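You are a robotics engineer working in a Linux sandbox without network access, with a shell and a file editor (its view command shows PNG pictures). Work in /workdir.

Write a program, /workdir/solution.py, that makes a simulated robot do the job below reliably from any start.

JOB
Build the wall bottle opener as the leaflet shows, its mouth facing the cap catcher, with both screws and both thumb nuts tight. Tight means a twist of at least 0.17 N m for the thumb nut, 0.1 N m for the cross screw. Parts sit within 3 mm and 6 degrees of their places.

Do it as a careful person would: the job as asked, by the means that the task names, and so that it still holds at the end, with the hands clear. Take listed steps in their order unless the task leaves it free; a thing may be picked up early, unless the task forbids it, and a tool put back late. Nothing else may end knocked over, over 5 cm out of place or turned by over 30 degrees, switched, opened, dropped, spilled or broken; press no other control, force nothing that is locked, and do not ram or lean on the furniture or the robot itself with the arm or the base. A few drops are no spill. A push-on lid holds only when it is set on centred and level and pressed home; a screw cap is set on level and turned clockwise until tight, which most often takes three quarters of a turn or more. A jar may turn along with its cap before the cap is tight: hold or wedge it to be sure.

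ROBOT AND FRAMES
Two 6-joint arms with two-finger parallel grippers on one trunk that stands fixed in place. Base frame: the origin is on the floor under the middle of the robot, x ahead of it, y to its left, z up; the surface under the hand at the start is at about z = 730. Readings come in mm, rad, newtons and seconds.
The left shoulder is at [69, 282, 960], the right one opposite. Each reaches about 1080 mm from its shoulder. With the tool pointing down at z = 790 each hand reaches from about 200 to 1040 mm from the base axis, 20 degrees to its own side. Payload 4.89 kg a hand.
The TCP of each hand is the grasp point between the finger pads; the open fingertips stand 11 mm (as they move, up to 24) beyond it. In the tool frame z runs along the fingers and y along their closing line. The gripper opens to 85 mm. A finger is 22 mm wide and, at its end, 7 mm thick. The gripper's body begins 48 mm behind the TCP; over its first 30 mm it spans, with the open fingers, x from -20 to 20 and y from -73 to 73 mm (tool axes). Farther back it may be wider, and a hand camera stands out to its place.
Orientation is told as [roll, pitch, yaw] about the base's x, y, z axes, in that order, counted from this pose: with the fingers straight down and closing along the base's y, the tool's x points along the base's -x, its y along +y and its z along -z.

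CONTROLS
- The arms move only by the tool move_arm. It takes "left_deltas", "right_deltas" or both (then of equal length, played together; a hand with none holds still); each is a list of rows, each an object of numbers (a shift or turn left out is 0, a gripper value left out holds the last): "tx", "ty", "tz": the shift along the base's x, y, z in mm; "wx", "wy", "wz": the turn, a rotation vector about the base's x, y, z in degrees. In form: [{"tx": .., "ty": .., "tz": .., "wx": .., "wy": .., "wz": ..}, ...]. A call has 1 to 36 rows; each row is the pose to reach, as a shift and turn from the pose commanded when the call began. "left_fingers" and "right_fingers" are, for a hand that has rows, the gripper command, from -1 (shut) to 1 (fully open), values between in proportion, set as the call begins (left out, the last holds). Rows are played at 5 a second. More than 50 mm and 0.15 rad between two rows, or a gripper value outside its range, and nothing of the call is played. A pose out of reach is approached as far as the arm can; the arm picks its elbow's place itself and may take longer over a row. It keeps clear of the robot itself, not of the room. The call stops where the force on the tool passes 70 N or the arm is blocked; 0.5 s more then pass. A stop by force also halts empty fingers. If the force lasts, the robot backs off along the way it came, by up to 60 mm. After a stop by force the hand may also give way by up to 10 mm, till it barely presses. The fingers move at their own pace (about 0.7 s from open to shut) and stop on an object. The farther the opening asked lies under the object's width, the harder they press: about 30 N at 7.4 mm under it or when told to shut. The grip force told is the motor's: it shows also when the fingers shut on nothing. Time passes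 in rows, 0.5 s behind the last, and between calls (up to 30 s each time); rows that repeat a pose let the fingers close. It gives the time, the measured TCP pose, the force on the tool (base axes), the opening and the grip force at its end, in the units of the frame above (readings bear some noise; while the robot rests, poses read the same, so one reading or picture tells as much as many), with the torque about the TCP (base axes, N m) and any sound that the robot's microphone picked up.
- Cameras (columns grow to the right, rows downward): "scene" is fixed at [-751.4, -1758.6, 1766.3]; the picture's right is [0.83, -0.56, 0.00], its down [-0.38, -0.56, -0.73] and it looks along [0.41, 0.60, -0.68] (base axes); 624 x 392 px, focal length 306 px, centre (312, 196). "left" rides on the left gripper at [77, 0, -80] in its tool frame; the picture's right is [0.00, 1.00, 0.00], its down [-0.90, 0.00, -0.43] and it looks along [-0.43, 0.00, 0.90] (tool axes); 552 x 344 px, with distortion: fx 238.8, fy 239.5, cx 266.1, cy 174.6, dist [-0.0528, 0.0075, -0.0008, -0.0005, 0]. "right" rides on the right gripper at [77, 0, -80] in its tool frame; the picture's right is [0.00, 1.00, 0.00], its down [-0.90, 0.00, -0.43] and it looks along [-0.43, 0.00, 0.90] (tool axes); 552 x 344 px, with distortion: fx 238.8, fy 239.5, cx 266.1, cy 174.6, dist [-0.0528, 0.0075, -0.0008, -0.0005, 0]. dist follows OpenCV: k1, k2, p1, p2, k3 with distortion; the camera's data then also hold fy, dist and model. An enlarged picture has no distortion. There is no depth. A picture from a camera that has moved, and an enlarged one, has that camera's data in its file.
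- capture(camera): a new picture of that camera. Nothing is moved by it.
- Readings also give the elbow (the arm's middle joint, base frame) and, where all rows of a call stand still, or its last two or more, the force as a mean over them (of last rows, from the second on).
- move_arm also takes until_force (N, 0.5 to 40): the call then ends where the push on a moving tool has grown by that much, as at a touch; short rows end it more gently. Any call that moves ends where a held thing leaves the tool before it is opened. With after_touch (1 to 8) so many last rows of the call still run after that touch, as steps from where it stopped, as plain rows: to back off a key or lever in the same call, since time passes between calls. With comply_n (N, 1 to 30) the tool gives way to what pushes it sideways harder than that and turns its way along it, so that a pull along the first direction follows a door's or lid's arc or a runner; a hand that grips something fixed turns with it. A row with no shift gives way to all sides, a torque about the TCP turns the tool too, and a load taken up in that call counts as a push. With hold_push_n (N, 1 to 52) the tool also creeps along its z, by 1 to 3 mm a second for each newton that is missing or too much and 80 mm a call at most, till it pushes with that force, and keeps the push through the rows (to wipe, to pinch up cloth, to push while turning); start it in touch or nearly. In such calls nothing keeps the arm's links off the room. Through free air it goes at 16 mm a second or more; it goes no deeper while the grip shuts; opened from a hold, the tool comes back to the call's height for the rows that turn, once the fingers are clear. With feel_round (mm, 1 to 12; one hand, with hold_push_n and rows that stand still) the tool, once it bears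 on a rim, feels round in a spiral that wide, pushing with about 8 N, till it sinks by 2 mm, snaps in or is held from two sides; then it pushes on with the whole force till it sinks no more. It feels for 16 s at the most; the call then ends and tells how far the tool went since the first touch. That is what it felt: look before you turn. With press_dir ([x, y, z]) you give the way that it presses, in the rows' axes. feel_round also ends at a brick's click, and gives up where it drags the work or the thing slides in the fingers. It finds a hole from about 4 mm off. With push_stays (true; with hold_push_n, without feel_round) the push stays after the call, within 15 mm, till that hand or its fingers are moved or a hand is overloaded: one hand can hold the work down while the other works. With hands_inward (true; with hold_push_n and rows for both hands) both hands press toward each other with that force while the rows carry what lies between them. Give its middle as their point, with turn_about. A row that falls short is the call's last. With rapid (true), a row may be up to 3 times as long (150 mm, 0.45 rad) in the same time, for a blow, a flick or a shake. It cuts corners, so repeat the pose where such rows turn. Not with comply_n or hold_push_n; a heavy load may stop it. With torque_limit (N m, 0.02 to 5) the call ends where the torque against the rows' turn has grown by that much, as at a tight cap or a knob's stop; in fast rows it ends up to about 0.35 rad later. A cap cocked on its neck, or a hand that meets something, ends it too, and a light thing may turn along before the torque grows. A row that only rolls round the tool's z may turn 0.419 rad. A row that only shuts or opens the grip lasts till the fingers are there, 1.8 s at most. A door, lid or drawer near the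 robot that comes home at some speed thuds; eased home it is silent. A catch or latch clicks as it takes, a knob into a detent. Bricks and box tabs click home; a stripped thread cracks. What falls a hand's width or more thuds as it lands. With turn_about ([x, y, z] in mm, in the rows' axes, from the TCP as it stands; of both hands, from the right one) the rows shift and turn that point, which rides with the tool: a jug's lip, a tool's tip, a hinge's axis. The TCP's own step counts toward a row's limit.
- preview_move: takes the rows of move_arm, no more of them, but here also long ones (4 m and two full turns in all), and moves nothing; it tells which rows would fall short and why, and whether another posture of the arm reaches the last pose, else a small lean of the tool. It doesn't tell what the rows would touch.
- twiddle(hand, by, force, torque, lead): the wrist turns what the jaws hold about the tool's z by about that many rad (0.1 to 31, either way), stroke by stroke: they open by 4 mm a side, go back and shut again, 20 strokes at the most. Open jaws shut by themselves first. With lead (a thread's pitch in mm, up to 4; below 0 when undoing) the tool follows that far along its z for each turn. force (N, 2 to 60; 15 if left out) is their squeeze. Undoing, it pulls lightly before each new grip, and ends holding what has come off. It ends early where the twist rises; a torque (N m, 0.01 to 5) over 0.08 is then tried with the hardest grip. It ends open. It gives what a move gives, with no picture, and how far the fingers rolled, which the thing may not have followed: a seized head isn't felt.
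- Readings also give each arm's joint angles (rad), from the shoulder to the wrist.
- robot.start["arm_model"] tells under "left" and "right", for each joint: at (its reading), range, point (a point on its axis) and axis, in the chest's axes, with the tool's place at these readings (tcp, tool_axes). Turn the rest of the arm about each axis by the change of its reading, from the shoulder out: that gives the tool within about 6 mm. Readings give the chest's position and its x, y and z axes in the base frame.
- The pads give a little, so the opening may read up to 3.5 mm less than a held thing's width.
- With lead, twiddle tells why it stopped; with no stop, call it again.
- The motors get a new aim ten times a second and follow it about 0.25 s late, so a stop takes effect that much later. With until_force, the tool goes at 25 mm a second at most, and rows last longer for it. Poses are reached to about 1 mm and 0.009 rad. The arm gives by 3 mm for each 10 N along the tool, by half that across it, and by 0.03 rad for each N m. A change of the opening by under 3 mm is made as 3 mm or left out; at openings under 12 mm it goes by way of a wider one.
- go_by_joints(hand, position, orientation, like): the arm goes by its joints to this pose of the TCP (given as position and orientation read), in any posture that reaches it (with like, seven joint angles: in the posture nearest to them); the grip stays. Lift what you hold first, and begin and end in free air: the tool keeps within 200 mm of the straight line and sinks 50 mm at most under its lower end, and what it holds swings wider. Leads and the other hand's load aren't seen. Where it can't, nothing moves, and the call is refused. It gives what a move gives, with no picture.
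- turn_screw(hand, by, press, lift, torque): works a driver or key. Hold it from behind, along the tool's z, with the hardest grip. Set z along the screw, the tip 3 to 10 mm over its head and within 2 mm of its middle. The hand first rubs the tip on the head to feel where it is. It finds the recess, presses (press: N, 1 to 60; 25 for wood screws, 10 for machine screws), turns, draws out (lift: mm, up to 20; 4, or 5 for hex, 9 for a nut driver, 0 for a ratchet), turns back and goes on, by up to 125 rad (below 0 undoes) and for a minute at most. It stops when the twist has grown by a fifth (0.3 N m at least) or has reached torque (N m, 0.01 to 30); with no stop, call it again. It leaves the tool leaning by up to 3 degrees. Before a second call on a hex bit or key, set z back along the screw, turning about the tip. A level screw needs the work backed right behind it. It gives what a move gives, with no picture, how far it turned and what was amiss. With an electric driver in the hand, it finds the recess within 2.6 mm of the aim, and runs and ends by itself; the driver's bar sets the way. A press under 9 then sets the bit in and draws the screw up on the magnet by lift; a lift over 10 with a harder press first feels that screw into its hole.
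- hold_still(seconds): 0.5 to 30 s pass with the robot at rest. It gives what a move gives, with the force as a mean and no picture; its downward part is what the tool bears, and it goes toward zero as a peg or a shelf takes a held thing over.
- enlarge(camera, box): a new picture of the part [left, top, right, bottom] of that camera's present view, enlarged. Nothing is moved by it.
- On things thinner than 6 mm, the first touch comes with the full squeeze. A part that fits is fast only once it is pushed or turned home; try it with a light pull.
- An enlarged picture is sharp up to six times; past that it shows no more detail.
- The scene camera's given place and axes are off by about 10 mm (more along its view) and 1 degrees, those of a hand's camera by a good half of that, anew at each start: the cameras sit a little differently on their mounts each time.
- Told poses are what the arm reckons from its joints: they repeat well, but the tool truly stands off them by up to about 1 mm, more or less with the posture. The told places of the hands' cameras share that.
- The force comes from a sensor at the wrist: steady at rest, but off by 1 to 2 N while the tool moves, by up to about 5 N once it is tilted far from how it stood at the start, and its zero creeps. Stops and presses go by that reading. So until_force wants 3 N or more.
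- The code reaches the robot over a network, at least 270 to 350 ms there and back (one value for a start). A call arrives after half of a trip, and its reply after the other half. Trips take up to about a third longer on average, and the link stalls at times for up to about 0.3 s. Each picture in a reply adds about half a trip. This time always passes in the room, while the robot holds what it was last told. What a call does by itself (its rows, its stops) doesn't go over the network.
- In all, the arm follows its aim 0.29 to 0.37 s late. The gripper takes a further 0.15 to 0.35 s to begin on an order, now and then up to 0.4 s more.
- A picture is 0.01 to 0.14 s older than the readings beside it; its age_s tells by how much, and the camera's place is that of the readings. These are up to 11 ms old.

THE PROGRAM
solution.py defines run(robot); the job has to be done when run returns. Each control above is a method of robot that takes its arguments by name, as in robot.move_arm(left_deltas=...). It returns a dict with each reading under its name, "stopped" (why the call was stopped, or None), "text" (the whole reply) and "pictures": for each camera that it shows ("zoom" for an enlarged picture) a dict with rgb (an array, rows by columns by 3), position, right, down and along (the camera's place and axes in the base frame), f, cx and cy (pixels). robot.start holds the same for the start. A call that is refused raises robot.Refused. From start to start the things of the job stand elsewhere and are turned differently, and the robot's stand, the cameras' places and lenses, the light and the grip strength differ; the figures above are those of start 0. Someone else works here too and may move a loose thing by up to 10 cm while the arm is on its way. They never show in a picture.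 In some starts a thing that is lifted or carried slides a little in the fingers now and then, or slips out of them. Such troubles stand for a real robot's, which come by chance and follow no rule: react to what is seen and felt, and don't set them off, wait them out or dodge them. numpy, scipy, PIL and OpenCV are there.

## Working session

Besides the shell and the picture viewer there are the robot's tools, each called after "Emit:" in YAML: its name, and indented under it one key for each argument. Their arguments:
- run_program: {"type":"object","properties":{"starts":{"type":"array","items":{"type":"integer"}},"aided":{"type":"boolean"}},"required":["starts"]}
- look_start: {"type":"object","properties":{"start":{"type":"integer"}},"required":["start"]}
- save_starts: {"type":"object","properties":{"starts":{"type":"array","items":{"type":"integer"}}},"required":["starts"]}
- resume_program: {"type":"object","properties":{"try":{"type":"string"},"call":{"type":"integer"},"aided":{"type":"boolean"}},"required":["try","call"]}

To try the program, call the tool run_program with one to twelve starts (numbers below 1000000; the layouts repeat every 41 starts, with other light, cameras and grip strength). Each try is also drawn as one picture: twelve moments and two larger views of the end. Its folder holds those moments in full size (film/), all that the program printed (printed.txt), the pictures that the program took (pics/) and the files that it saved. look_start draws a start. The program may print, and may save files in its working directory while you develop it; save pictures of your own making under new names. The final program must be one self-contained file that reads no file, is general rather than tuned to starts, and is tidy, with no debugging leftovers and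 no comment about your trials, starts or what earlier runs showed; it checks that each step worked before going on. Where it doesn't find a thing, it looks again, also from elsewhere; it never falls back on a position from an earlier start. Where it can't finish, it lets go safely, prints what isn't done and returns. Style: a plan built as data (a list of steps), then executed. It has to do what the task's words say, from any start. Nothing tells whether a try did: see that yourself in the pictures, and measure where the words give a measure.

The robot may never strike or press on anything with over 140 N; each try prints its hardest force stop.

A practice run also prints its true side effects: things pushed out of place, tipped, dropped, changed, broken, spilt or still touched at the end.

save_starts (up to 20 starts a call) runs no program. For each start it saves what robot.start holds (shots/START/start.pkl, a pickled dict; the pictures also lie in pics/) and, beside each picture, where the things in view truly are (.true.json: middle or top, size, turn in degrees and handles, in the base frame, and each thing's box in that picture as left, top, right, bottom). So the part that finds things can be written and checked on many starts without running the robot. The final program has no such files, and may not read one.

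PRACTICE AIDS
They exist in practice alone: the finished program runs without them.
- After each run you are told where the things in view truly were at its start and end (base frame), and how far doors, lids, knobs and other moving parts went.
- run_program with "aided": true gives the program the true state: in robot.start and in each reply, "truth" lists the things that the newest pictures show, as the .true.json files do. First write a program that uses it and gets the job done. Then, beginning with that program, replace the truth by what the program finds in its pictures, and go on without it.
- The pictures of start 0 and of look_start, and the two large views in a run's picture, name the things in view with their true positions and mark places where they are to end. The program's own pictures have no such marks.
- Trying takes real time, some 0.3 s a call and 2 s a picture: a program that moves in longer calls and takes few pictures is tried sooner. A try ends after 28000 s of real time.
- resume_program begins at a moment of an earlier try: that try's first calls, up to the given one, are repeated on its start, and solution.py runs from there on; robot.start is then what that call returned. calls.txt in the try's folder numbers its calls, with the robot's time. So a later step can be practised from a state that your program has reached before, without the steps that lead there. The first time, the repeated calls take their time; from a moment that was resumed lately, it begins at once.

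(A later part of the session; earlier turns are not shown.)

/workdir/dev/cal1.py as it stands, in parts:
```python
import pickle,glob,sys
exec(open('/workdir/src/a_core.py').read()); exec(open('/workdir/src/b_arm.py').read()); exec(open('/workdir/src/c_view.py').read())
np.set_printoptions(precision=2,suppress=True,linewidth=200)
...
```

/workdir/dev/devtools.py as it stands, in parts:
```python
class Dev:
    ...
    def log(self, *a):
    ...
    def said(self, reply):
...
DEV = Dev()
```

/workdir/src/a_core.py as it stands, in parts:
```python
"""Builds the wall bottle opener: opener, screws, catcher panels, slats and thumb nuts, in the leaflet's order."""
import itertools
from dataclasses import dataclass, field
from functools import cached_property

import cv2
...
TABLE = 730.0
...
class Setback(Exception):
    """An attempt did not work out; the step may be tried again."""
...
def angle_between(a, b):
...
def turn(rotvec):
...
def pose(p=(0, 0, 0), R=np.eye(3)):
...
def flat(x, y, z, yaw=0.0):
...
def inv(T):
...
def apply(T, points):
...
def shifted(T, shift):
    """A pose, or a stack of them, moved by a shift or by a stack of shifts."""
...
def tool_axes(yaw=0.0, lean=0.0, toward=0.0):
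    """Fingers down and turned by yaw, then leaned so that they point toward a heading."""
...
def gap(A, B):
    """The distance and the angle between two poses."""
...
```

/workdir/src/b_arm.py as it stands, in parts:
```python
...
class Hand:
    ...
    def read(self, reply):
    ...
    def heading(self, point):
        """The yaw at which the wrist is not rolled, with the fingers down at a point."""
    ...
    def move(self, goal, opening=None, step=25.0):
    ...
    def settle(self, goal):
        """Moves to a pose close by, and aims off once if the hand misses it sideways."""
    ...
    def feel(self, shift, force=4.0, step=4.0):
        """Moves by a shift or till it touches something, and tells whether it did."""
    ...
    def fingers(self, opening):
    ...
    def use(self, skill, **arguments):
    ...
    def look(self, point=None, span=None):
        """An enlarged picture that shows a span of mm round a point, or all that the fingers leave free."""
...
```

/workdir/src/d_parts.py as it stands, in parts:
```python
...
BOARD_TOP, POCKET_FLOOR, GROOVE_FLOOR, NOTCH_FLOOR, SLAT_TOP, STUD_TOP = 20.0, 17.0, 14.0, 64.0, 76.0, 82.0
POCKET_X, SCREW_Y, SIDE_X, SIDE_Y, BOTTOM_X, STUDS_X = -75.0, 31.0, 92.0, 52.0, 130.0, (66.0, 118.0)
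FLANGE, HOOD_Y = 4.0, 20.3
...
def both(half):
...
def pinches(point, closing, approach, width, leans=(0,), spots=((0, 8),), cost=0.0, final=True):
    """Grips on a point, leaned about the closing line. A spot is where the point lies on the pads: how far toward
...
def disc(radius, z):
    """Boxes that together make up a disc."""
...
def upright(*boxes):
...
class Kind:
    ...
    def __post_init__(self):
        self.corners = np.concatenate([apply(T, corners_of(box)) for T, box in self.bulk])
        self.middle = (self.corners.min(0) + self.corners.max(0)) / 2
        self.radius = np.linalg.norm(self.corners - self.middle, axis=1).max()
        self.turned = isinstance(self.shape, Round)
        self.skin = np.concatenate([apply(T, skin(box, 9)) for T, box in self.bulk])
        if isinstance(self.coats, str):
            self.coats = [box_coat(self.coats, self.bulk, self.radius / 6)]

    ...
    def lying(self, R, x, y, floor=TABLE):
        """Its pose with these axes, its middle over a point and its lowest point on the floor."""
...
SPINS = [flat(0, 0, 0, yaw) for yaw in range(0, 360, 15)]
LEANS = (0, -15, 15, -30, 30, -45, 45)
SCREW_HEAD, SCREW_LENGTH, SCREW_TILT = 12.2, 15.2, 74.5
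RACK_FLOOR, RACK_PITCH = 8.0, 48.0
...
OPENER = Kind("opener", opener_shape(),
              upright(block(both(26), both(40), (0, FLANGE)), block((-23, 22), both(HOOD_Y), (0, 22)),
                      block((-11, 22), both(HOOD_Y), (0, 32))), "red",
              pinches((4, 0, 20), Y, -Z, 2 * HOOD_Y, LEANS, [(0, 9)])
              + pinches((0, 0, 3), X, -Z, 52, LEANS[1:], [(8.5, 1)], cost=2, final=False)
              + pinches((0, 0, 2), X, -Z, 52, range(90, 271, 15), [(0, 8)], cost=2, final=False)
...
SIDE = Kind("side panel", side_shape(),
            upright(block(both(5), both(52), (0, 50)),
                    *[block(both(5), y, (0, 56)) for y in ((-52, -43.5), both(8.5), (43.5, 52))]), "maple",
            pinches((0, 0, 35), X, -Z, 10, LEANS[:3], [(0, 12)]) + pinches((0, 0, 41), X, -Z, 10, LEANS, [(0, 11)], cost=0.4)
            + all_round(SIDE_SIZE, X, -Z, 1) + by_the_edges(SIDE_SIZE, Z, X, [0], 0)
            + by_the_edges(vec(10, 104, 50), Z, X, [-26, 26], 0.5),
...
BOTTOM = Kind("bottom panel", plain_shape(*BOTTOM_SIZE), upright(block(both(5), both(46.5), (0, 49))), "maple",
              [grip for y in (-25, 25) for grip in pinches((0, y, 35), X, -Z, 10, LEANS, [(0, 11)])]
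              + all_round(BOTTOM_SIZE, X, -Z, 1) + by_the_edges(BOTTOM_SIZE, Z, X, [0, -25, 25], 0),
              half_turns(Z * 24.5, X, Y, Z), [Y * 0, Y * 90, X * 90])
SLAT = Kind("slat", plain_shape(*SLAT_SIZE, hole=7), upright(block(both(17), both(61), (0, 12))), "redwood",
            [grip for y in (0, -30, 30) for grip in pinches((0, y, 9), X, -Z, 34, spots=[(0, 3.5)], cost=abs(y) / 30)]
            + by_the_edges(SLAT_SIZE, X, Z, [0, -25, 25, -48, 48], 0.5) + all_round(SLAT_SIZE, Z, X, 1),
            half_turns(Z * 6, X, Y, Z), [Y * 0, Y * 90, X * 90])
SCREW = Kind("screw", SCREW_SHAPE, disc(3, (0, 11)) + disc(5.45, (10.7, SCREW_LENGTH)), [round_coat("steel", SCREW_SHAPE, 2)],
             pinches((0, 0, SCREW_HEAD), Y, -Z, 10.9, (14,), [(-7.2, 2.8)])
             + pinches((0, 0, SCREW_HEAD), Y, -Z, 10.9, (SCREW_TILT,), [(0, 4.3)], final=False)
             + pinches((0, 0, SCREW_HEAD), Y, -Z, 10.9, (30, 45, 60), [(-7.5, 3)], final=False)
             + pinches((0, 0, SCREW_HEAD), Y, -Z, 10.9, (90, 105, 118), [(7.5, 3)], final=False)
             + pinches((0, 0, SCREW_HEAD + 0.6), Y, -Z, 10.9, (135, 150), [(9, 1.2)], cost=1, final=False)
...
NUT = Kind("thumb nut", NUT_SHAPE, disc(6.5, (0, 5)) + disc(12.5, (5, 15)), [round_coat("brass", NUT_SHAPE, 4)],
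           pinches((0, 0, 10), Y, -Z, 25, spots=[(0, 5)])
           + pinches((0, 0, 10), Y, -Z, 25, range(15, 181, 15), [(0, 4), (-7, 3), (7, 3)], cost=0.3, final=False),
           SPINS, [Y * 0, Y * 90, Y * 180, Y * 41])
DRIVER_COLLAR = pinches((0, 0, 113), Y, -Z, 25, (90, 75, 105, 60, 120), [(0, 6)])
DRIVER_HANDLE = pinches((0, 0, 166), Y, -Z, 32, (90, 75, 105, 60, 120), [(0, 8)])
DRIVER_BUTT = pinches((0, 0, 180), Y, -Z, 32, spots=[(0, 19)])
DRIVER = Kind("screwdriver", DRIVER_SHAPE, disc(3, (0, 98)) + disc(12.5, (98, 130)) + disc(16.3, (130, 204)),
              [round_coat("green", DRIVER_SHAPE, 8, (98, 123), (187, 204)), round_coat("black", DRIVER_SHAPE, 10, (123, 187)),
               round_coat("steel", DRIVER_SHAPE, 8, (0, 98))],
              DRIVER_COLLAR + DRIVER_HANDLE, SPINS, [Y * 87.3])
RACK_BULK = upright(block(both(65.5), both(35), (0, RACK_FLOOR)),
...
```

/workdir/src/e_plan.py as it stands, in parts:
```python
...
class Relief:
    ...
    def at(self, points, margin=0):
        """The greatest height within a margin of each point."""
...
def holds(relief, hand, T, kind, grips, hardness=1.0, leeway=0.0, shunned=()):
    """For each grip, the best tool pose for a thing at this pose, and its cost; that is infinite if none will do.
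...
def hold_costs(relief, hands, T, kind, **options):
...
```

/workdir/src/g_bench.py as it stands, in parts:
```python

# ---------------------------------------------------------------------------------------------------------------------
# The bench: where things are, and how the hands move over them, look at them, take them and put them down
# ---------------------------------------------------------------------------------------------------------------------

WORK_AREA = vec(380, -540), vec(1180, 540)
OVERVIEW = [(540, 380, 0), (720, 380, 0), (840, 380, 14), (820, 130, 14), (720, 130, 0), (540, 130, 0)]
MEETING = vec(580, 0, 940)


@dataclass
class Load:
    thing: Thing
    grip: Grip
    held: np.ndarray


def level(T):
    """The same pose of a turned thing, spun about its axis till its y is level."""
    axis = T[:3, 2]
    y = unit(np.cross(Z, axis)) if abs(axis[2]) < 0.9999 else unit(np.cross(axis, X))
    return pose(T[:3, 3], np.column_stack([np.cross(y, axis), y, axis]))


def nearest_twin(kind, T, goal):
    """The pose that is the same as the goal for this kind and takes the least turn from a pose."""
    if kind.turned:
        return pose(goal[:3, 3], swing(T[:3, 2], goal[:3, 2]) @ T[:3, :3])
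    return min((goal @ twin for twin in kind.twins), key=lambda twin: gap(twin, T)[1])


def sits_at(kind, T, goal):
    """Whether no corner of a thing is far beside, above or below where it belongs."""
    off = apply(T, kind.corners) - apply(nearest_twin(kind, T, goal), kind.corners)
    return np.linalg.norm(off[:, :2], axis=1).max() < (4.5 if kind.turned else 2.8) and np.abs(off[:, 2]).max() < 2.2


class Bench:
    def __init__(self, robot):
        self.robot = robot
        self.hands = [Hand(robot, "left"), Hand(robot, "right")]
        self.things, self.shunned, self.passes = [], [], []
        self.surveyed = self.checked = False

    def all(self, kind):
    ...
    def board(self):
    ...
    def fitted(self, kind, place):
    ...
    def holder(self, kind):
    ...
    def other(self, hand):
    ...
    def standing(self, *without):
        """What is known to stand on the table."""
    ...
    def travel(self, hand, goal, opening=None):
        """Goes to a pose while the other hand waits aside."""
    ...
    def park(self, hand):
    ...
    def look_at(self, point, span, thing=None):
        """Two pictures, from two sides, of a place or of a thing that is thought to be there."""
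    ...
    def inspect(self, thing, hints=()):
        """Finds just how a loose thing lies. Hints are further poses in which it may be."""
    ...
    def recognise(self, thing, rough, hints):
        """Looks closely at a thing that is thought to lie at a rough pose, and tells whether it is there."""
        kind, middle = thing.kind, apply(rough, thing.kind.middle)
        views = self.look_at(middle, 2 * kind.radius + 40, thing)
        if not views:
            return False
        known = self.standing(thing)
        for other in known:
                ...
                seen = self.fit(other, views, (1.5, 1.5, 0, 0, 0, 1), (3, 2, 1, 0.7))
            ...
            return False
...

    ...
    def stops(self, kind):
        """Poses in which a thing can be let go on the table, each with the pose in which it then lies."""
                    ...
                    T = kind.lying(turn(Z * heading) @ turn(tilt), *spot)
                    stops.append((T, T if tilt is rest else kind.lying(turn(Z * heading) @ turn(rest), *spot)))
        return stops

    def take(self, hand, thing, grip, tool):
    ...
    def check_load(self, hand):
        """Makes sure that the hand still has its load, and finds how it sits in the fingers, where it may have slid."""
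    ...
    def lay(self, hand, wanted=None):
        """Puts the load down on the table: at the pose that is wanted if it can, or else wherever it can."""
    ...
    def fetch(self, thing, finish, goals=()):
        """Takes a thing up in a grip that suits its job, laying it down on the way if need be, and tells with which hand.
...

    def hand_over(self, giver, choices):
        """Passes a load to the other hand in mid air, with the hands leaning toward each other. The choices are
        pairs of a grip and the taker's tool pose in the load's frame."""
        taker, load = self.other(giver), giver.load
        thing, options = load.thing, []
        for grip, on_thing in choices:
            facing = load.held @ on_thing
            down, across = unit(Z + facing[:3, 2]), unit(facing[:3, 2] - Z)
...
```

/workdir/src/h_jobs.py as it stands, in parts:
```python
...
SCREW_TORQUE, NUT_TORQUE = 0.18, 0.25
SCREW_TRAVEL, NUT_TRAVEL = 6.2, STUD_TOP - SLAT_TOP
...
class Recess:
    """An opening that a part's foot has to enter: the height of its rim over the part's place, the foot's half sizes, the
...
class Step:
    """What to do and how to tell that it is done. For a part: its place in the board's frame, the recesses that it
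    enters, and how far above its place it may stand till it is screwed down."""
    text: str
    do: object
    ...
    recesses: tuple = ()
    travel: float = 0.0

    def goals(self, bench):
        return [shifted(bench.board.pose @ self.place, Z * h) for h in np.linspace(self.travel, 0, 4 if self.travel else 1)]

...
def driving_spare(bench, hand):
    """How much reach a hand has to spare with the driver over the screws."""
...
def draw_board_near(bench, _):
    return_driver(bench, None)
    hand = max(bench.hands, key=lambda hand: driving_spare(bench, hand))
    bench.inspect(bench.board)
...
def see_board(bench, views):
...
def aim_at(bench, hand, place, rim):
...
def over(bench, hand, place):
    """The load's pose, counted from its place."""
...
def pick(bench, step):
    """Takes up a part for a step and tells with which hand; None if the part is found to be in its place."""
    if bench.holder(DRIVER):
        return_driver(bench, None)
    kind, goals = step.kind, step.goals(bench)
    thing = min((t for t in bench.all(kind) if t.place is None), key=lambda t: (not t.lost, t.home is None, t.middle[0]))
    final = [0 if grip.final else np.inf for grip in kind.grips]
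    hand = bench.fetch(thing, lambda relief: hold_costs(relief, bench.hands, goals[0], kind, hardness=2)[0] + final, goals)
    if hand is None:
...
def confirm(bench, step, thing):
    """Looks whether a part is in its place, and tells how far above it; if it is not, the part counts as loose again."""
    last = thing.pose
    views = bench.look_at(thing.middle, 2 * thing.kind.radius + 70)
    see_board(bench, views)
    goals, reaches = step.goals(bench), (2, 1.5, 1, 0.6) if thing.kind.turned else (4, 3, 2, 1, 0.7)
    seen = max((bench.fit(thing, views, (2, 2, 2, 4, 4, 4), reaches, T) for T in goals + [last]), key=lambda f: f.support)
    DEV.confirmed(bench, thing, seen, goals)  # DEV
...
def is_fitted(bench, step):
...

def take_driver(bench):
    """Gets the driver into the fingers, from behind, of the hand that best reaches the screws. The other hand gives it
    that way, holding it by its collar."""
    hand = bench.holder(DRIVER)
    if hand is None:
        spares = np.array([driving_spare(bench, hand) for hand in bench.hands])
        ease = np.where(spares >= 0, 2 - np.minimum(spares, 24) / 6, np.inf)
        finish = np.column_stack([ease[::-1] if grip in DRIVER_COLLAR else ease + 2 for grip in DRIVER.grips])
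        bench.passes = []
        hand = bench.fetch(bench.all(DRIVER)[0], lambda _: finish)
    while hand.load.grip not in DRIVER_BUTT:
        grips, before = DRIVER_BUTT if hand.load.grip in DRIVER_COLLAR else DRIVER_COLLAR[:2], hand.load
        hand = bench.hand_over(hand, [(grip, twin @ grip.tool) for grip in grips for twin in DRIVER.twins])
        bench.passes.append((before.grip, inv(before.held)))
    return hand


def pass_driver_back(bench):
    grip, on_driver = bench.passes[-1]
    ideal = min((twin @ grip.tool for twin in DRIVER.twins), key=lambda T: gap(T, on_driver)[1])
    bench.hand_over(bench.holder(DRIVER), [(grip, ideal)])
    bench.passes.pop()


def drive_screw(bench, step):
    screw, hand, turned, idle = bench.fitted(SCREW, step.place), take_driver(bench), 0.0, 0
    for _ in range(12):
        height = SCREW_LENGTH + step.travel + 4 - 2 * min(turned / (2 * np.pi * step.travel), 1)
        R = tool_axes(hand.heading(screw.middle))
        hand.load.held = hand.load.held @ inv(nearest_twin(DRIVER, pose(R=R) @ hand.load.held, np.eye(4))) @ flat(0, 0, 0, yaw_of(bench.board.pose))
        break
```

```bash
cd /workdir && ls old old/src_ctx3; grep -n "def fit_nut" -A32 old/src_ctx3/*.py | cut -d- -f3- ; grep -n "def drive_screws" -A62 old/src_ctx3/*.py | cut -d- -f3-; cat dev/exp5.py
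```

```text
old:
src_ctx3

old/src_ctx3:
a_core.py
b_arm.py
c_view.py
d_parts.py
e_plan.py
g_bench.py
h_jobs.py
old/src_ctx3/h_jobs.py:126:def fit_nut(bench, place):
    thing = next_loose(bench, NUT)
    hand = bench.fetch(thing, bench.board.pose @ place)
    aim_at(bench, hand, place, STUD_TOP - SLAT_TOP)
    hand.feel(-Z * 9, 3.5, step=2)
    DEV.log("nut at", (inv(bench.board.pose @ place) @ hand.pose @ hand.load.held)[:3, 3], "force", hand.force)  # DEV
    for _ in range(4):
        reply = hand.use("twiddle", by=25, lead=1.0, torque=0.25)
        DEV.log("twiddle", height_over(bench, hand, place), hand.opening, DEV.said(reply))  # DEV
        if reply["stopped"]:
            break
    hand.load = None
    hand.move(shifted(hand.aim, Z * 35), step=12)
    thing.place = place
    DEV.check(bench, hand, thing)  # DEV


def driving_pose(hand, head):
    """The tool's pose with the driver's tip on a screw's head."""
    return pose(head + Z * DRIVER_BUTT[0].tool[2, 3], tool_axes(hand.heading(head)))


def drive_screws(bench):
    driver, screws = bench.all(DRIVER)[0], [t for t in bench.all(SCREW) if t.place is not None]
    heads = [apply(screw.pose, Z * (SCREW_LENGTH + 20)) for screw in screws]
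    bench.inspect(driver)
    home, relief = driver.pose, bench.relief(driver)
    routes = []
    for first, worker in itertools.product(bench.hands, repeat=2):
        spare = sum(all(worker.reaches(driving_pose(worker, head), s) for head in heads) for s in (0, 10, 25))
        grips = DRIVER_HANDLE if first is worker else DRIVER_COLLAR
        costs, poses = holds(relief, first, home, DRIVER, grips)
        if spare and np.isfinite(costs.min()):
old/src_ctx3/h_jobs.py:148:def drive_screws(bench):
    driver, screws = bench.all(DRIVER)[0], [t for t in bench.all(SCREW) if t.place is not None]
    heads = [apply(screw.pose, Z * (SCREW_LENGTH + 20)) for screw in screws]
    bench.inspect(driver)
    home, relief = driver.pose, bench.relief(driver)
    routes = []
    for first, worker in itertools.product(bench.hands, repeat=2):
        spare = sum(all(worker.reaches(driving_pose(worker, head), s) for head in heads) for s in (0, 10, 25))
        grips = DRIVER_HANDLE if first is worker else DRIVER_COLLAR
        costs, poses = holds(relief, first, home, DRIVER, grips)
        if spare and np.isfinite(costs.min()):
            routes.append((costs.min() + 2 * (first is worker) - spare, first, worker, grips[costs.argmin()], poses[costs.argmin()]))
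    if not routes:
        raise Setback("no hand can bring the screwdriver to the screws")
    _, hand, worker, grip, tool = min(routes, key=lambda route: route[0])
    DEV.log("driver", hand.side, worker.side)  # DEV
    bench.take(hand, driver, grip, tool)
    home, way_back = bench.taken_from, []
    for grips in [DRIVER_COLLAR[:2]] * (hand is worker) + [DRIVER_BUTT]:
        way_back.append((hand.load.grip, inv(hand.load.held)))
        hand = bench.hand_over(hand, [(grip, twin @ grip.tool) for grip in grips for twin in DRIVER.twins])
    for screw in screws:
        bench.update()
        bench.travel(hand, driving_pose(hand, apply(screw.pose, Z * (SCREW_LENGTH + 20))))
        for _ in range(3):
            seen = bench.fit(bench.board, [hand.look(screw.middle, 200)], (5, 5, 0.3, 0, 0, 3))
            bench.board.pose = seen.pose
            bench.check_load(hand)
            seen = bench.fit(screw, [hand.look(screw.middle, 40)], (1, 1, 4, 4, 4, 0), (3, 2, 1, 0.7))
            head = apply(seen.pose, Z * SCREW_LENGTH)
            R = tool_axes(hand.heading(head))
            hand.settle(pose(head + Z * 6 - R @ hand.load.held[:3, 3], R))
            reply = hand.use("turn_screw", by=80, press=10, lift=4, torque=0.18)
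            DEV.log("turn_screw", height_over(bench, hand, screw.place), DEV.said(reply))  # DEV
            hand.move(shifted(hand.aim, Z * 18), step=6)
            if reply["stopped"]:
                break
        screw.place = flat(*screw.place[:2, 3], POCKET_FLOOR + FLANGE - 10.7)
        bench.update()
        seen = bench.fit(screw, [hand.look(screw.middle, 40)], (1, 1, 4, 4, 4, 0), (3, 2, 1, 0.7))  # DEV
    for choice in reversed(way_back):
        hand = bench.hand_over(hand, [choice])
    bench.lay(hand, home)


def trial(bench, hand, place, recess, mode, signs):
    def tilted(share, outward, height, tilts=recess.tilts):
        corner = vec(*(signs * recess.half), 0)
        R = turn(share * vec(-signs[1] * tilts[1], signs[0] * tilts[0], 0))
        return pose(corner + vec(*(outward * signs * np.sign(tilts)), height), R) @ pose(-corner)
    def tools(*poses):
        return [bench.board.pose @ place @ T @ inv(hand.load.held) for T in poses]
    t0 = DEV.t
    out = []
    if mode == 'A':
        sight(bench, hand, place, tilted(1, -1.8, recess.rim + 9))
        dipped = recess.rim - 2
        path = [tilted(1, -1.8, dipped + h) for h in (7, 4, 2, 0.5, 0, 0)]
        path += [tilted(1, s, dipped) for s in (-1, 0, 1, 2, 2)]
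        path += [tilted(1 - s, 2, dipped - s * min(recess.rim / 3, 3)) for s in np.linspace(0.125, 1, 8)]
        path += [tilted(0, 2, 0), tilted(0, 1.5, -2), tilted(0, 1, -2), tilted(0, 0, -2), tilted(0, 0, -2)]
        hand.play(tools(*path), pressing=True, until_force=25)
        out.append(height_over(bench, hand, place))
        if out[-1] > 1.5:
            hand.move(shifted(hand.pose, Z * 1.0)) if False else hand.play([shifted(hand.pose, Z * 1.0)], pressing=True)
    elif mode == 'B':
        aim_at(bench, hand, place, recess.rim)
    elif mode == 'C':
        tl = (0, 2.0)
        sight(bench, hand, place, tilted(1, -0.6, recess.rim + 9, tl))
        hand.settle(tools(tilted(1, -0.6, recess.rim + 4, tl))[0])
        for _ in range(2):
            hand.feel(-Z * (height_over(bench, hand, place) - recess.rim + 2.5), 4, step=3)
            out.append(height_over(bench, hand, place))
            if out[-1] < recess.rim + 0.3:
                break
            hand.wiggle(1.3, 0)
        hand.play([hand.pose @ hand.load.held @ inv(tilted(1, 0, 0, tl)) @ tilted(s, 1 - s, -0.7, tl) @ inv(hand.load.held) for s in (.66, .33, 0)], pressing=True)
    for width in (1.2, 1.8, 1.2, 2.4, None):
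        if out and out[-1] < 1.5:
            break
        hand.feel(-Z * (height_over(bench, hand, place) + 3.5), 5, step=3)
        out.append(height_over(bench, hand, place))
        if out[-1] > 1.5 and width:
            hand.wiggle(width, 0.8)
    DEV.log('TRIAL', hand.load.thing.kind.name, mode, signs, np.round(out, 1), 'OK' if out[-1] < 1.5 else 'FAIL', round(DEV.t - t0))
    hand.move(shifted(hand.pose, Z * (recess.rim + 9 - out[-1])), step=6)


def run(robot):
    b = Bench(robot)
    DEV.note(robot.start)
    L, R = b.hands
    b.things = DEV.things()
    b.park(L)
    R.move(pose((760, -200, 1060), tool_axes(0, 12)), step=45); R.look()
    b.things = DEV.things()
    b.calibrate(R)
    board = b.board
    b.things = [board] + [t for t in DEV.things() if t.kind is not BOARD]
    b.other = lambda h: L
    b.hands = [R]
    try:
        place, recess = flat(SIDE_X, -SIDE_Y, GROOVE_FLOOR, 90), Recess(6, (5, 52), (15, 2.5))
        hand = b.fetch(next_loose(b, SIDE), b.board.pose @ place)
        for k in range(15):
            trial(b, hand, flat(SIDE_X, SIDE_Y * (-1) ** (k // 3), GROOVE_FLOOR, 90), recess, 'BAC'[k % 3], vec(*recess.corners[k % 4]))
    except Setback as e:
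        DEV.log('SETBACK', e)
```

```bash
cd /workdir && ls runs | tail -14; for r in runs/017*; do echo $r; grep -E "turn_screw|twiddle|drive|nut " $r/log.txt | grep -v "fit v" | cut -c1-420 | head -12; done 2>/dev/null | head -50
```

```text
014_start0
015_start0
016_start0
016_start1
016_start10
016_start3
016_start4
016_start5
016_start6
016_start7
017_start1
017_start12
017_start4
017_start6
runs/017_start1
runs/017_start12
runs/017_start4
runs/017_start6
```

```bash
cd /workdir && for r in runs/016*; do echo $r; grep -E "turn_screw|twiddle|nut at" $r/log.txt | grep -v "fit v" | cut -c1-330 | head -9; done 2>/dev/null | head -60
```

```text
runs/016_start0
runs/016_start1
runs/016_start10
runs/016_start3
runs/016_start4
[464s] nut at [-0.02 -0.01  5.63] force [-1.4 -0.1  0.4]
[529s] twiddle 3.23 37.4 None | fingers rolled: 18.326 strokes: 7
[593s] twiddle 2.13 37.4 None | fingers rolled: 15.708 strokes: 6
[617s] twiddle 2.04 37.1 'the twist at the wrist rose to the torque asked for' | fingers rolled: 0.454 strokes: 2 stopped: the twist at the wrist rose to the torque asked for
[652s] nut at [ 0.26 -0.4   5.58] force [-0.8  0.3  0.1]
[718s] twiddle 3.28 37.1 None | fingers rolled: 18.326 strokes: 7
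[790s] twiddle 1.28 36.4 'the twist at the wrist rose to the torque asked for' | fingers rolled: 14.748 strokes: 7 stopped: the twist at the wrist rose to the torque asked for
runs/016_start5
runs/016_start6
runs/016_start7
[354s] turn_screw 18.75 None | turned: 14.085
[418s] turn_screw 16.0 None | turned: 15.795
[455s] turn_screw 10.09 'the twist has grown' | turned: 4.136 stopped: the twist has grown
[525s] turn_screw 18.95 None | turned: 12.689
[587s] turn_screw 17.32 None | turned: 11.467
[650s] turn_screw 16.82 None | turned: 0.698
```

```bash
cd /workdir && python3 - <<'EOF'
import re
p='src/h_jobs.py'; s=open(p).read()
s=s[:s.index('def take_driver(bench):')]
s=s.replace('''    return_driver(bench, None)
    hand = max(''','''    put_driver_down(bench)
    hand = max(''')
s=s.replace('''    if bench.holder(DRIVER):
        return_driver(bench, None)
    kind, goals''','''    put_driver_down(bench)
    kind, goals''')
s=s.replace('''    """What to do and how to tell that it is done. For a part: its place in the board's frame, the recesses that it
    enters, and how far above its place it may stand till it is screwed down."""''','''    """What to do and how to tell that it is done. For a part: its place in the board's frame, the recesses that it
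    enters, and how far above its place it may stand till it is screwed down. The work can go on without a step that is
    not vital."""''')
s=s.replace('''    travel: float = 0.0

''','''    travel: float = 0.0
    vital: bool = True

''')
s=s.replace('''    final = [0 if grip.final else np.inf for grip in kind.grips]
    hand = bench.fetch(thing, lambda relief: hold_costs(relief, bench.hands, goals[0], kind, hardness=2)[0] + final, goals)''','''    hand = bench.fetch(thing, lambda relief: hold_costs(relief, bench.hands, goals[0], kind, hardness=2)[0] + kind.unfit, goals)''')
s+='''def take_driver(bench):
    """Gets the driver into the fingers, from behind, of a hand that reaches the screws. The other hand gives it that way,
    holding it by its collar."""
    if not bench.holder(DRIVER):
        spares = np.array([[driving_spare(bench, bench.other(hand))] for hand in bench.hands])
        costs = np.where(spares >= 0, np.maximum(24 - spares, 0) / 4, np.inf) + DRIVER.unfit
        bench.hand_over(bench.fetch(bench.all(DRIVER)[0], lambda _: costs), DRIVER_BUTT)
    return bench.holder(DRIVER)


def put_driver_down(bench):
    hand = bench.holder(DRIVER)
    if hand:
        home = hand.load.thing.home
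        costs, _ = holds(bench.relief(), bench.other(hand), home, DRIVER, DRIVER_COLLAR)
        grips = [grip for grip, cost in zip(DRIVER_COLLAR, costs) if cost <= costs.min() + 0.3]
        bench.lay(bench.hand_over(hand, grips), home)
        bench.inspect(bench.all(DRIVER)[0])


def driver_is_back(bench, _):
    return not bench.holder(DRIVER) and all(
        driver.home is None or not driver.lost and angle_between(driver.pose[:3, 2], driver.home[:3, 2]) < 15
        and np.linalg.norm(driver.middle - apply(driver.home, DRIVER.middle)) < 25 for driver in bench.all(DRIVER))


def return_driver(bench, step):
    driver = bench.all(DRIVER)[0]
    put_driver_down(bench)
    if not driver_is_back(bench, step):
        hand = bench.fetch(driver, lambda relief: hold_costs(relief, bench.hands, driver.home, DRIVER)[0], [driver.home])
        if hand:
            bench.lay(hand, driver.home)
            bench.inspect(driver)


def poise(bench, hand, point):
    """Brings the driver's tip to a point in the board's frame, with the tool upright."""
    def tool(lift):
        tip = apply(bench.board.pose, point + Z * lift)
        R = tool_axes(hand.heading(tip))
        return pose(tip - R @ hand.load.held[:3, 3], R)

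    for _ in range(3):
        if gap(tool(14), hand.aim)[0] > 25:
            bench.travel(hand, tool(14))
        if see_board(bench, [hand.look(apply(bench.board.pose, point), 200)]):
            bench.check_load(hand)
            hand.move(tool(6), step=6)
            return hand.settle(tool(0))
        bench.inspect(bench.board)
    raise Setback("the board is not where it was seen")


def drive_screw(bench, step):
    screw, hand, idle = bench.fitted(SCREW, step.place), take_driver(bench), 0
    for _ in range(10):
        to_go = screw.place[2, 3] - step.place[2, 3]
        poise(bench, hand, apply(step.place, Z * (SCREW_LENGTH + 8 + to_go / 3)))
        if np.hypot(*hand.load.held[:2, 3]) > 7 or idle == 3:
            break
        reply = hand.use("turn_screw", by=80, press=10, lift=4, torque=SCREW_TORQUE)
        DEV.log("turn_screw", "tip", over(bench, hand, step.place)[:3, 3], "held", hand.load.held[:3, 3], DEV.said(reply))  # DEV
        screw.tight = "twist" in (reply["stopped"] or "") and over(bench, hand, step.place)[2, 3] < SCREW_LENGTH + 3
        screw.place = shifted(step.place, Z * (0 if screw.tight else max(to_go - reply["turned"] / (2 * np.pi), 0)))
        hand.move(shifted(hand.aim, Z * 18), step=6)
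        if screw.tight:
            return
        idle = idle + 1 if reply["turned"] < 2 else 0
    put_driver_down(bench)
    confirm(bench, step, screw)
    raise Setback("the screw would not go tight")


def offer_nut(bench, hand, step):
    """Sets the nut that is held on the top of its stud."""
    aim_at(bench, hand, step.place, step.travel)
    held = hand.load.held
    if np.hypot(*apply(held, NUT.middle)[:2]) > 2 or angle_between(held[:3, 2], -Z) > 5:
        raise Setback("the thumb nut sits badly in the fingers")
    hand.feel(-Z * 9, 3.5, step=2)
    DEV.log("nut at", over(bench, hand, step.place)[:3, 3], "held", held[:3, 3], angle_between(held[:3, 2], -Z))  # DEV
    hand.load.thing.place, hand.load = shifted(step.place, Z * step.travel), None


def reach_for_nut(bench, step):
    """Brings a hand's open fingers round a nut that is on its stud."""
    nut = bench.fitted(NUT, step.place)
    place = shifted(step.place, Z * max(confirm(bench, step, nut), 0))
    costs, tools = hold_costs(bench.relief(nut), bench.hands, bench.board.pose @ place, NUT)
    h, g = np.unravel_index((costs + NUT.unfit).argmin(), costs.shape)
    hand, on_board = bench.hands[h], inv(bench.board.pose) @ tools[h, g]
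    bench.travel(hand, shifted(tools[h, g], Z * 35), 40)
    see_board(bench, [hand.look(nut.middle, 200)])
    hand.settle(shifted(bench.board.pose @ on_board, Z * 16))
    hand.feel(-Z * 16)
    return hand


def fit_nut(bench, step):
    hand = None if is_fitted(bench, step) else pick(bench, step)
    if hand:
        offer_nut(bench, hand, step)
    else:
        hand = reach_for_nut(bench, step)
    for _ in range(5):
        reply = hand.use("twiddle", by=25, lead=1.0, torque=NUT_TORQUE)
        DEV.log("twiddle", hand.opening, DEV.said(reply))  # DEV
        if reply["stopped"] or hand.opening < 25:
            break
    hand.fingers(40)
    hand.move(shifted(hand.aim, Z * 35), step=12)
    nut = bench.fitted(NUT, step.place)
    height = confirm(bench, step, nut)
    if height > 1.3 or "torque" not in (reply["stopped"] or ""):
        raise Setback("the thumb nut is not tight")
    nut.place, nut.tight = step.place, True
'''
open(p,'w').write(s)

open('src/i_run.py','w').write('''

# ---------------------------------------------------------------------------------------------------------------------
# The plan
# ---------------------------------------------------------------------------------------------------------------------

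TRIES = 8
SCREW_PLACES = [flat(POCKET_X, y, POCKET_FLOOR + FLANGE - SCREW_SHANK) for y in both(SCREW_Y)]
POCKET = Recess(BOARD_TOP - POCKET_FLOOR, (26, 40), (3, 2.5))
SIDE_GROOVE = Recess(BOARD_TOP - GROOVE_FLOOR, (5, 52), (13, 2.5))
BETWEEN_SIDES = Recess(NOTCH_FLOOR - GROOVE_FLOOR, (5, 46.5), (0, 3), inside=40)
BOTTOM_GROOVE = Recess(BOARD_TOP - GROOVE_FLOOR, (5, 46.5), (13, 0), corners=((1, 1), (1, -1)))


def pair(text, do, done, kind, places, recesses=(), travel=0.0):
    return [Step(text.format(which), do, done, kind, place, recesses, travel) for which, place in zip(("first", "second"), places)]


PLAN = [
    Step("look over the table", survey, lambda bench, _: bench.surveyed),
    Step("draw the backboard within reach", draw_board_near, board_is_near, vital=False),
    Step("seat the opener in its pocket", seat_part, is_fitted, OPENER, flat(POCKET_X, 0, POCKET_FLOOR), (POCKET,)),
    *pair("set the {} screw in its hole", set_screw, is_fitted, SCREW, SCREW_PLACES, travel=SCREW_TRAVEL),
    *pair("drive the {} screw tight", drive_screw, is_tight, SCREW, SCREW_PLACES, travel=SCREW_TRAVEL),
    Step("put the screwdriver back", return_driver, driver_is_back, vital=False),
    *pair("stand the {} side panel in its groove", seat_part, is_fitted, SIDE,
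          [flat(SIDE_X, y, GROOVE_FLOOR, 90) for y in both(SIDE_Y)], (SIDE_GROOVE,)),
    Step("stand the bottom panel in its groove", seat_part, is_fitted, BOTTOM, flat(BOTTOM_X, 0, GROOVE_FLOOR),
         (BETWEEN_SIDES, BOTTOM_GROOVE)),
    *pair("lay the {} slat over its stud", lay_slat, is_fitted, SLAT, [flat(x, 0, NOTCH_FLOOR) for x in STUDS_X]),
    *pair("run the {} thumb nut tight", fit_nut, is_tight, NUT, [flat(x, 0, SLAT_TOP) for x in STUDS_X], travel=NUT_TRAVEL),
]


def free_hands(bench):
    """Lays aside what a setback has left in the hands, but for a driver that is ready for work."""
    for hand in bench.hands:
        if hand.load and hand.load.grip not in DRIVER_BUTT:
            bench.lay(hand)


def stand_clear(bench):
    for _ in range(3):
        with suppress(Setback, bench.robot.Refused):
            free_hands(bench)
            put_driver_down(bench)
            for hand in bench.hands:
                bench.park(hand)
            return


def run(robot):
    """Always takes the first step that is not done, so that what has come undone is done again."""
    bench, tries = Bench(robot), Counter()
    while True:
        step = next((step for step in PLAN if (step.vital or tries[step] < TRIES) and not step.done(bench, step)), None)
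        if step is None or tries[step] == TRIES:
            break
        tries[step] += 1
        DEV.step(bench, step)  # DEV
        try:
            free_hands(bench)
            step.do(bench, step)
        except (Setback, robot.Refused) as trouble:
            print(f"Could not {step.text}: {trouble}.")
            DEV.trouble(trouble)  # DEV
        except Exception as trouble:  # DEV
            DEV.trouble(trouble, True)  # DEV
    stand_clear(bench)
    undone = [step.text for step in PLAN if not step.done(bench, step)]
    print("Not done: " + "; ".join(undone) + "." if undone else "The bottle opener is built.")
    DEV.end(bench)  # DEV
''')

p='src/a_core.py'; s=open(p).read()
s=s.replace('''import itertools
''','''import itertools
from collections import Counter
from contextlib import suppress
''')
open(p,'w').write(s)

p='src/d_parts.py'; s=open(p).read()
s=s.replace('''SCREW_HEAD, SCREW_LENGTH, SCREW_TILT = 12.2, 15.2, 74.5''','''SCREW_SHANK, SCREW_HEAD, SCREW_LENGTH, SCREW_TILT = 10.7, 12.2, 15.2, 74.5''')
s=s.replace('''disc(5.45, (10.7, SCREW_LENGTH))''','''disc(5.45, (SCREW_SHANK, SCREW_LENGTH))''')
s=s.replace('''DRIVER_COLLAR = pinches((0, 0, 113), Y, -Z, 25, (90, 75, 105, 60, 120), [(0, 6)])
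DRIVER_HANDLE = pinches((0, 0, 166), Y, -Z, 32, (90, 75, 105, 60, 120), [(0, 8)])
''','''DRIVER_COLLAR = pinches((0, 0, 113), Y, -Z, 25, (90, 75, 105), [(0, 6)])
''')
s=s.replace('''              DRIVER_COLLAR + DRIVER_HANDLE, SPINS, [Y * 87.3])''','''              DRIVER_COLLAR + pinches((0, 0, 113), Y, -Z, 25, (60, 120), [(0, 6)], final=False)
              + pinches((0, 0, 160), Y, -Z, 32, range(45, 136, 15), [(0, 8)], final=False), SPINS, [Y * 87.3])''')
s=s.replace('''        self.skin = np''','''        self.unfit = np.array([0 if grip.final else np.inf for grip in self.grips])
        self.skin = np''')
open(p,'w').write(s)

p='src/g_bench.py'; s=open(p).read()
s=s.replace('''        self.things, self.shunned, self.passes = [], [], []
        self.surveyed = self.checked = False''','''        self.things, self.shunned, self.surveyed = [], [], False''')
s=s.replace('''    def hand_over(self, giver, choices):
        """Passes a load to the other hand in mid air, with the hands leaning toward each other. The choices are
        pairs of a grip and the taker's tool pose in the load's frame."""
        taker, load = self.other(giver), giver.load
        thing, options = load.thing, []
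        for grip, on_thing in choices:
''','''    def hand_over(self, giver, grips):
        """Passes a load in mid air to the other hand, in one of some grips, with the hands leaning toward each other."""
        taker, load = self.other(giver), giver.load
        thing, options = load.thing, []
        for grip, on_thing in ((grip, twin @ grip.tool) for grip in grips for twin in thing.kind.twins):
''')
s=s.replace('''                    stops.append((T, T if tilt is rest else kind.lying(turn(Z * heading) @ turn(rest), *spot)))
        return stops''','''                    stops.append((T, T if tilt is rest else kind.lying(turn(Z * heading) @ turn(rest), *spot)))
        relief = self.relief()
        return [stop for stop in stops if relief.at(apply(stop[0], kind.skin), 8).max() <= TABLE] or stops''')
s=s.replace('''        if not views:
            return False
        known = self.standing(thing)''','''        if not views:
            return False
        known = self.standing(thing)''')
open(p,'w').write(s)
p='src/h_jobs.py'; s=open(p).read()
s=s.replace('''    views = bench.look_at(thing.middle, 2 * thing.kind.radius + 70)
    see_board''','''    views = bench.look_at(thing.middle, 2 * thing.kind.radius + 70)
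    if not views:
        raise Setback(f"no hand can look at the {thing.kind.name}")
    see_board''')
open(p,'w').write(s)
EOF
ls runs/017_start1 | head -20; ls runs/017_start1/pics | head -5; ls runs/017_start1/pics | wc -l; ls runs/017_start1/v*.pkl | wc -l; du -sh runs; df -h . | tail -1; head -c 900 runs/017_start1/pics/$(ls runs/017_start1/pics | grep json | tail -1); head -5 runs/017_start1/calls.txt | cut -c1-200
```

```text
calls.txt
f005_backboard.jpg
f007_side.jpg
f008_side.jpg
f009_side.jpg
f010_backboard.jpg
f011_side.jpg
f012_backboard.jpg
f013_side.jpg
f014_backboard.jpg
f015_side.jpg
f016_backboard.jpg
f017_side.jpg
f018_backboard.jpg
f019_side.jpg
f020_backboard.jpg
f021_side.jpg
f022_backboard.jpg
f023_side.jpg
f024_backboard.jpg
000_left.json
000_left.png
000_right.json
000_right.png
000_scene.json
84
39
947M	runs
/dev/vda        252G  3.1G   79G   4% /
{"position": [821.0, -133.3, 884.2], "right": [-0.9999, -0.0117, -0.0056], "down": [-0.0129, 0.8416, 0.54], "along": [-0.0016, 0.54, -0.8417], "f": 322.0, "cx": 266.4, "cy": 102.0, "age_s": 0.05}1 2.2 s move_arm
2 4.3 s move_arm
3 4.6 s enlarge
4 7.9 s move_arm
5 8.2 s enlarge
```

```bash
cd /workdir && ls runs/017_start1/pics | sed -n 7,12p; python3 - <<'EOF'
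import pickle
T=pickle.load(open('dev/truth9.pkl','rb'))
for t in T[26]: print({k:v for k,v in t.items() if k not in('box',)})
EOF
```

```text
003_zoom.json
003_zoom.png
006_zoom.json
006_zoom.png
008_zoom.json
008_zoom.png
{'name': 'oak backboard', 'centre': [629.0, 113.0, 771.0], 'size': [300.0, 130.0, 82.0], 'yaw': 129.0, 'tilt': 0, 'foot_top_z': [730.0, 812.0]}
{'name': 'notched catcher side', 'centre': [782.0, -165.0, 766.0], 'size': [10.0, 104.0, 56.0], 'yaw': -122.0, 'tilt': 0, 'foot_top_z': [738.0, 794.0]}
{'name': 'notched catcher side', 'centre': [756.0, -205.0, 766.0], 'size': [10.0, 104.0, 56.0], 'yaw': -122.0, 'tilt': 0, 'foot_top_z': [738.0, 794.0]}
{'name': 'catcher bottom', 'centre': [731.0, -246.0, 762.0], 'size': [10.0, 93.0, 49.0], 'yaw': -122.0, 'tilt': 0, 'foot_top_z': [738.0, 787.0]}
{'name': 'front slat', 'centre': [858.0, -77.0, 736.0], 'size': [34.0, 122.0, 12.0], 'yaw': -82.0, 'tilt': 0, 'foot_top_z': [730.0, 742.0]}
{'name': 'front slat', 'centre': [1080.0, -166.0, 736.0], 'size': [34.0, 122.0, 12.0], 'yaw': 164.0, 'tilt': 0, 'foot_top_z': [730.0, 742.0]}
{'name': 'cast opener', 'centre': [610.0, 323.0, 746.0], 'size': [52.0, 80.0, 33.0], 'yaw': -89.0, 'tilt': 0, 'foot_top_z': [730.0, 763.0]}
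{'name': 'thumb nut', 'centre': [879.0, -102.0, 740.0], 'size': [25.0, 25.0, 15.0], 'yaw': 35.0, 'tilt': 41, 'foot_top_z': [723.0, 757.0]}
{'name': 'thumb nut', 'centre': [801.0, 307.0, 737.0], 'size': [25.0, 25.0, 15.0], 'yaw': 167.0, 'tilt': 0, 'foot_top_z': [730.0, 745.0]}
{'name': 'cross screw', 'centre': [836.0, -13.0, 734.0], 'size': [11.0, 11.0, 15.0], 'yaw': 2.0, 'tilt': 74, 'foot_top_z': [727.0, 742.0]}
{'name': 'cross screw', 'centre': [821.0, 62.0, 734.0], 'size': [11.0, 11.0, 15.0], 'yaw': -168.0, 'tilt': 74, 'foot_top_z': [727.0, 742.0]}
{'name': 'cross screwdriver', 'centre': [837.0, 466.0, 745.0], 'size': [204.0, 34.0, 31.0], 'yaw': -4.0, 'tilt': 0, 'foot_top_z': [730.0, 761.0], 'handles': [[781.0, 471.0, 745.0]]}
{'name': 'panel rack', 'centre': [756.0, -205.0, 743.0], 'size': [131.0, 70.0, 26.0], 'yaw': -122.0, 'tilt': 0, 'foot_top_z': [730.0, 756.0]}
{'name': 'opener blank', 'centre': [718.0, 608.0, 741.0], 'size': [130.0, 46.0, 22.0], 'yaw': 0.0, 'tilt': 0, 'foot_top_z': [730.0, 752.0]}
{'name': 'screw block', 'centre': [913.0, 230.0, 741.0], 'size': [90.0, 40.0, 22.0], 'yaw': -90.0, 'tilt': 0, 'foot_top_z': [730.0, 752.0]}
{'name': 'backing square', 'centre': [663.0, 690.0, 736.0], 'size': [50.0, 50.0, 12.0], 'yaw': -90.0, 'tilt': 0, 'foot_top_z': [730.0, 742.0]}
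{'name': 'maple bottle opener', 'centre': [623.0, -715.0, 741.0], 'size': [48.0, 128.0, 22.0], 'yaw': -90.0, 'tilt': 0, 'foot_top_z': [730.0, 752.0]}
{'name': 'walnut bottle opener', 'centre': [623.0, -795.0, 741.0], 'size': [48.0, 128.0, 22.0], 'yaw': -90.0, 'tilt': 0, 'foot_top_z': [730.0, 752.0]}
{'name': 'wall opener leaflet', 'centre': [1051.0, 149.0, 863.0], 'size': [420.0, 193.0, 265.0], 'yaw': -90.0, 'tilt': 0, 'foot_top_z': [730.0, 995.0]}
{'name': 'nut board', 'centre': [913.0, 70.0, 743.0], 'size': [110.0, 50.0, 26.0], 'yaw': -90.0, 'tilt': 0, 'foot_top_z': [730.0, 756.0]}
{'name': 'heel block', 'centre': [748.0, 690.0, 743.0], 'size': [36.0, 24.0, 26.0], 'yaw': -90.0, 'tilt': 0, 'foot_top_z': [730.0, 756.0]}
{'name': 'clamp bar', 'centre': [833.0, 670.0, 737.0], 'size': [28.0, 94.0, 14.0], 'yaw': 0.0, 'tilt': 0, 'foot_top_z': [730.0, 744.0]}
```

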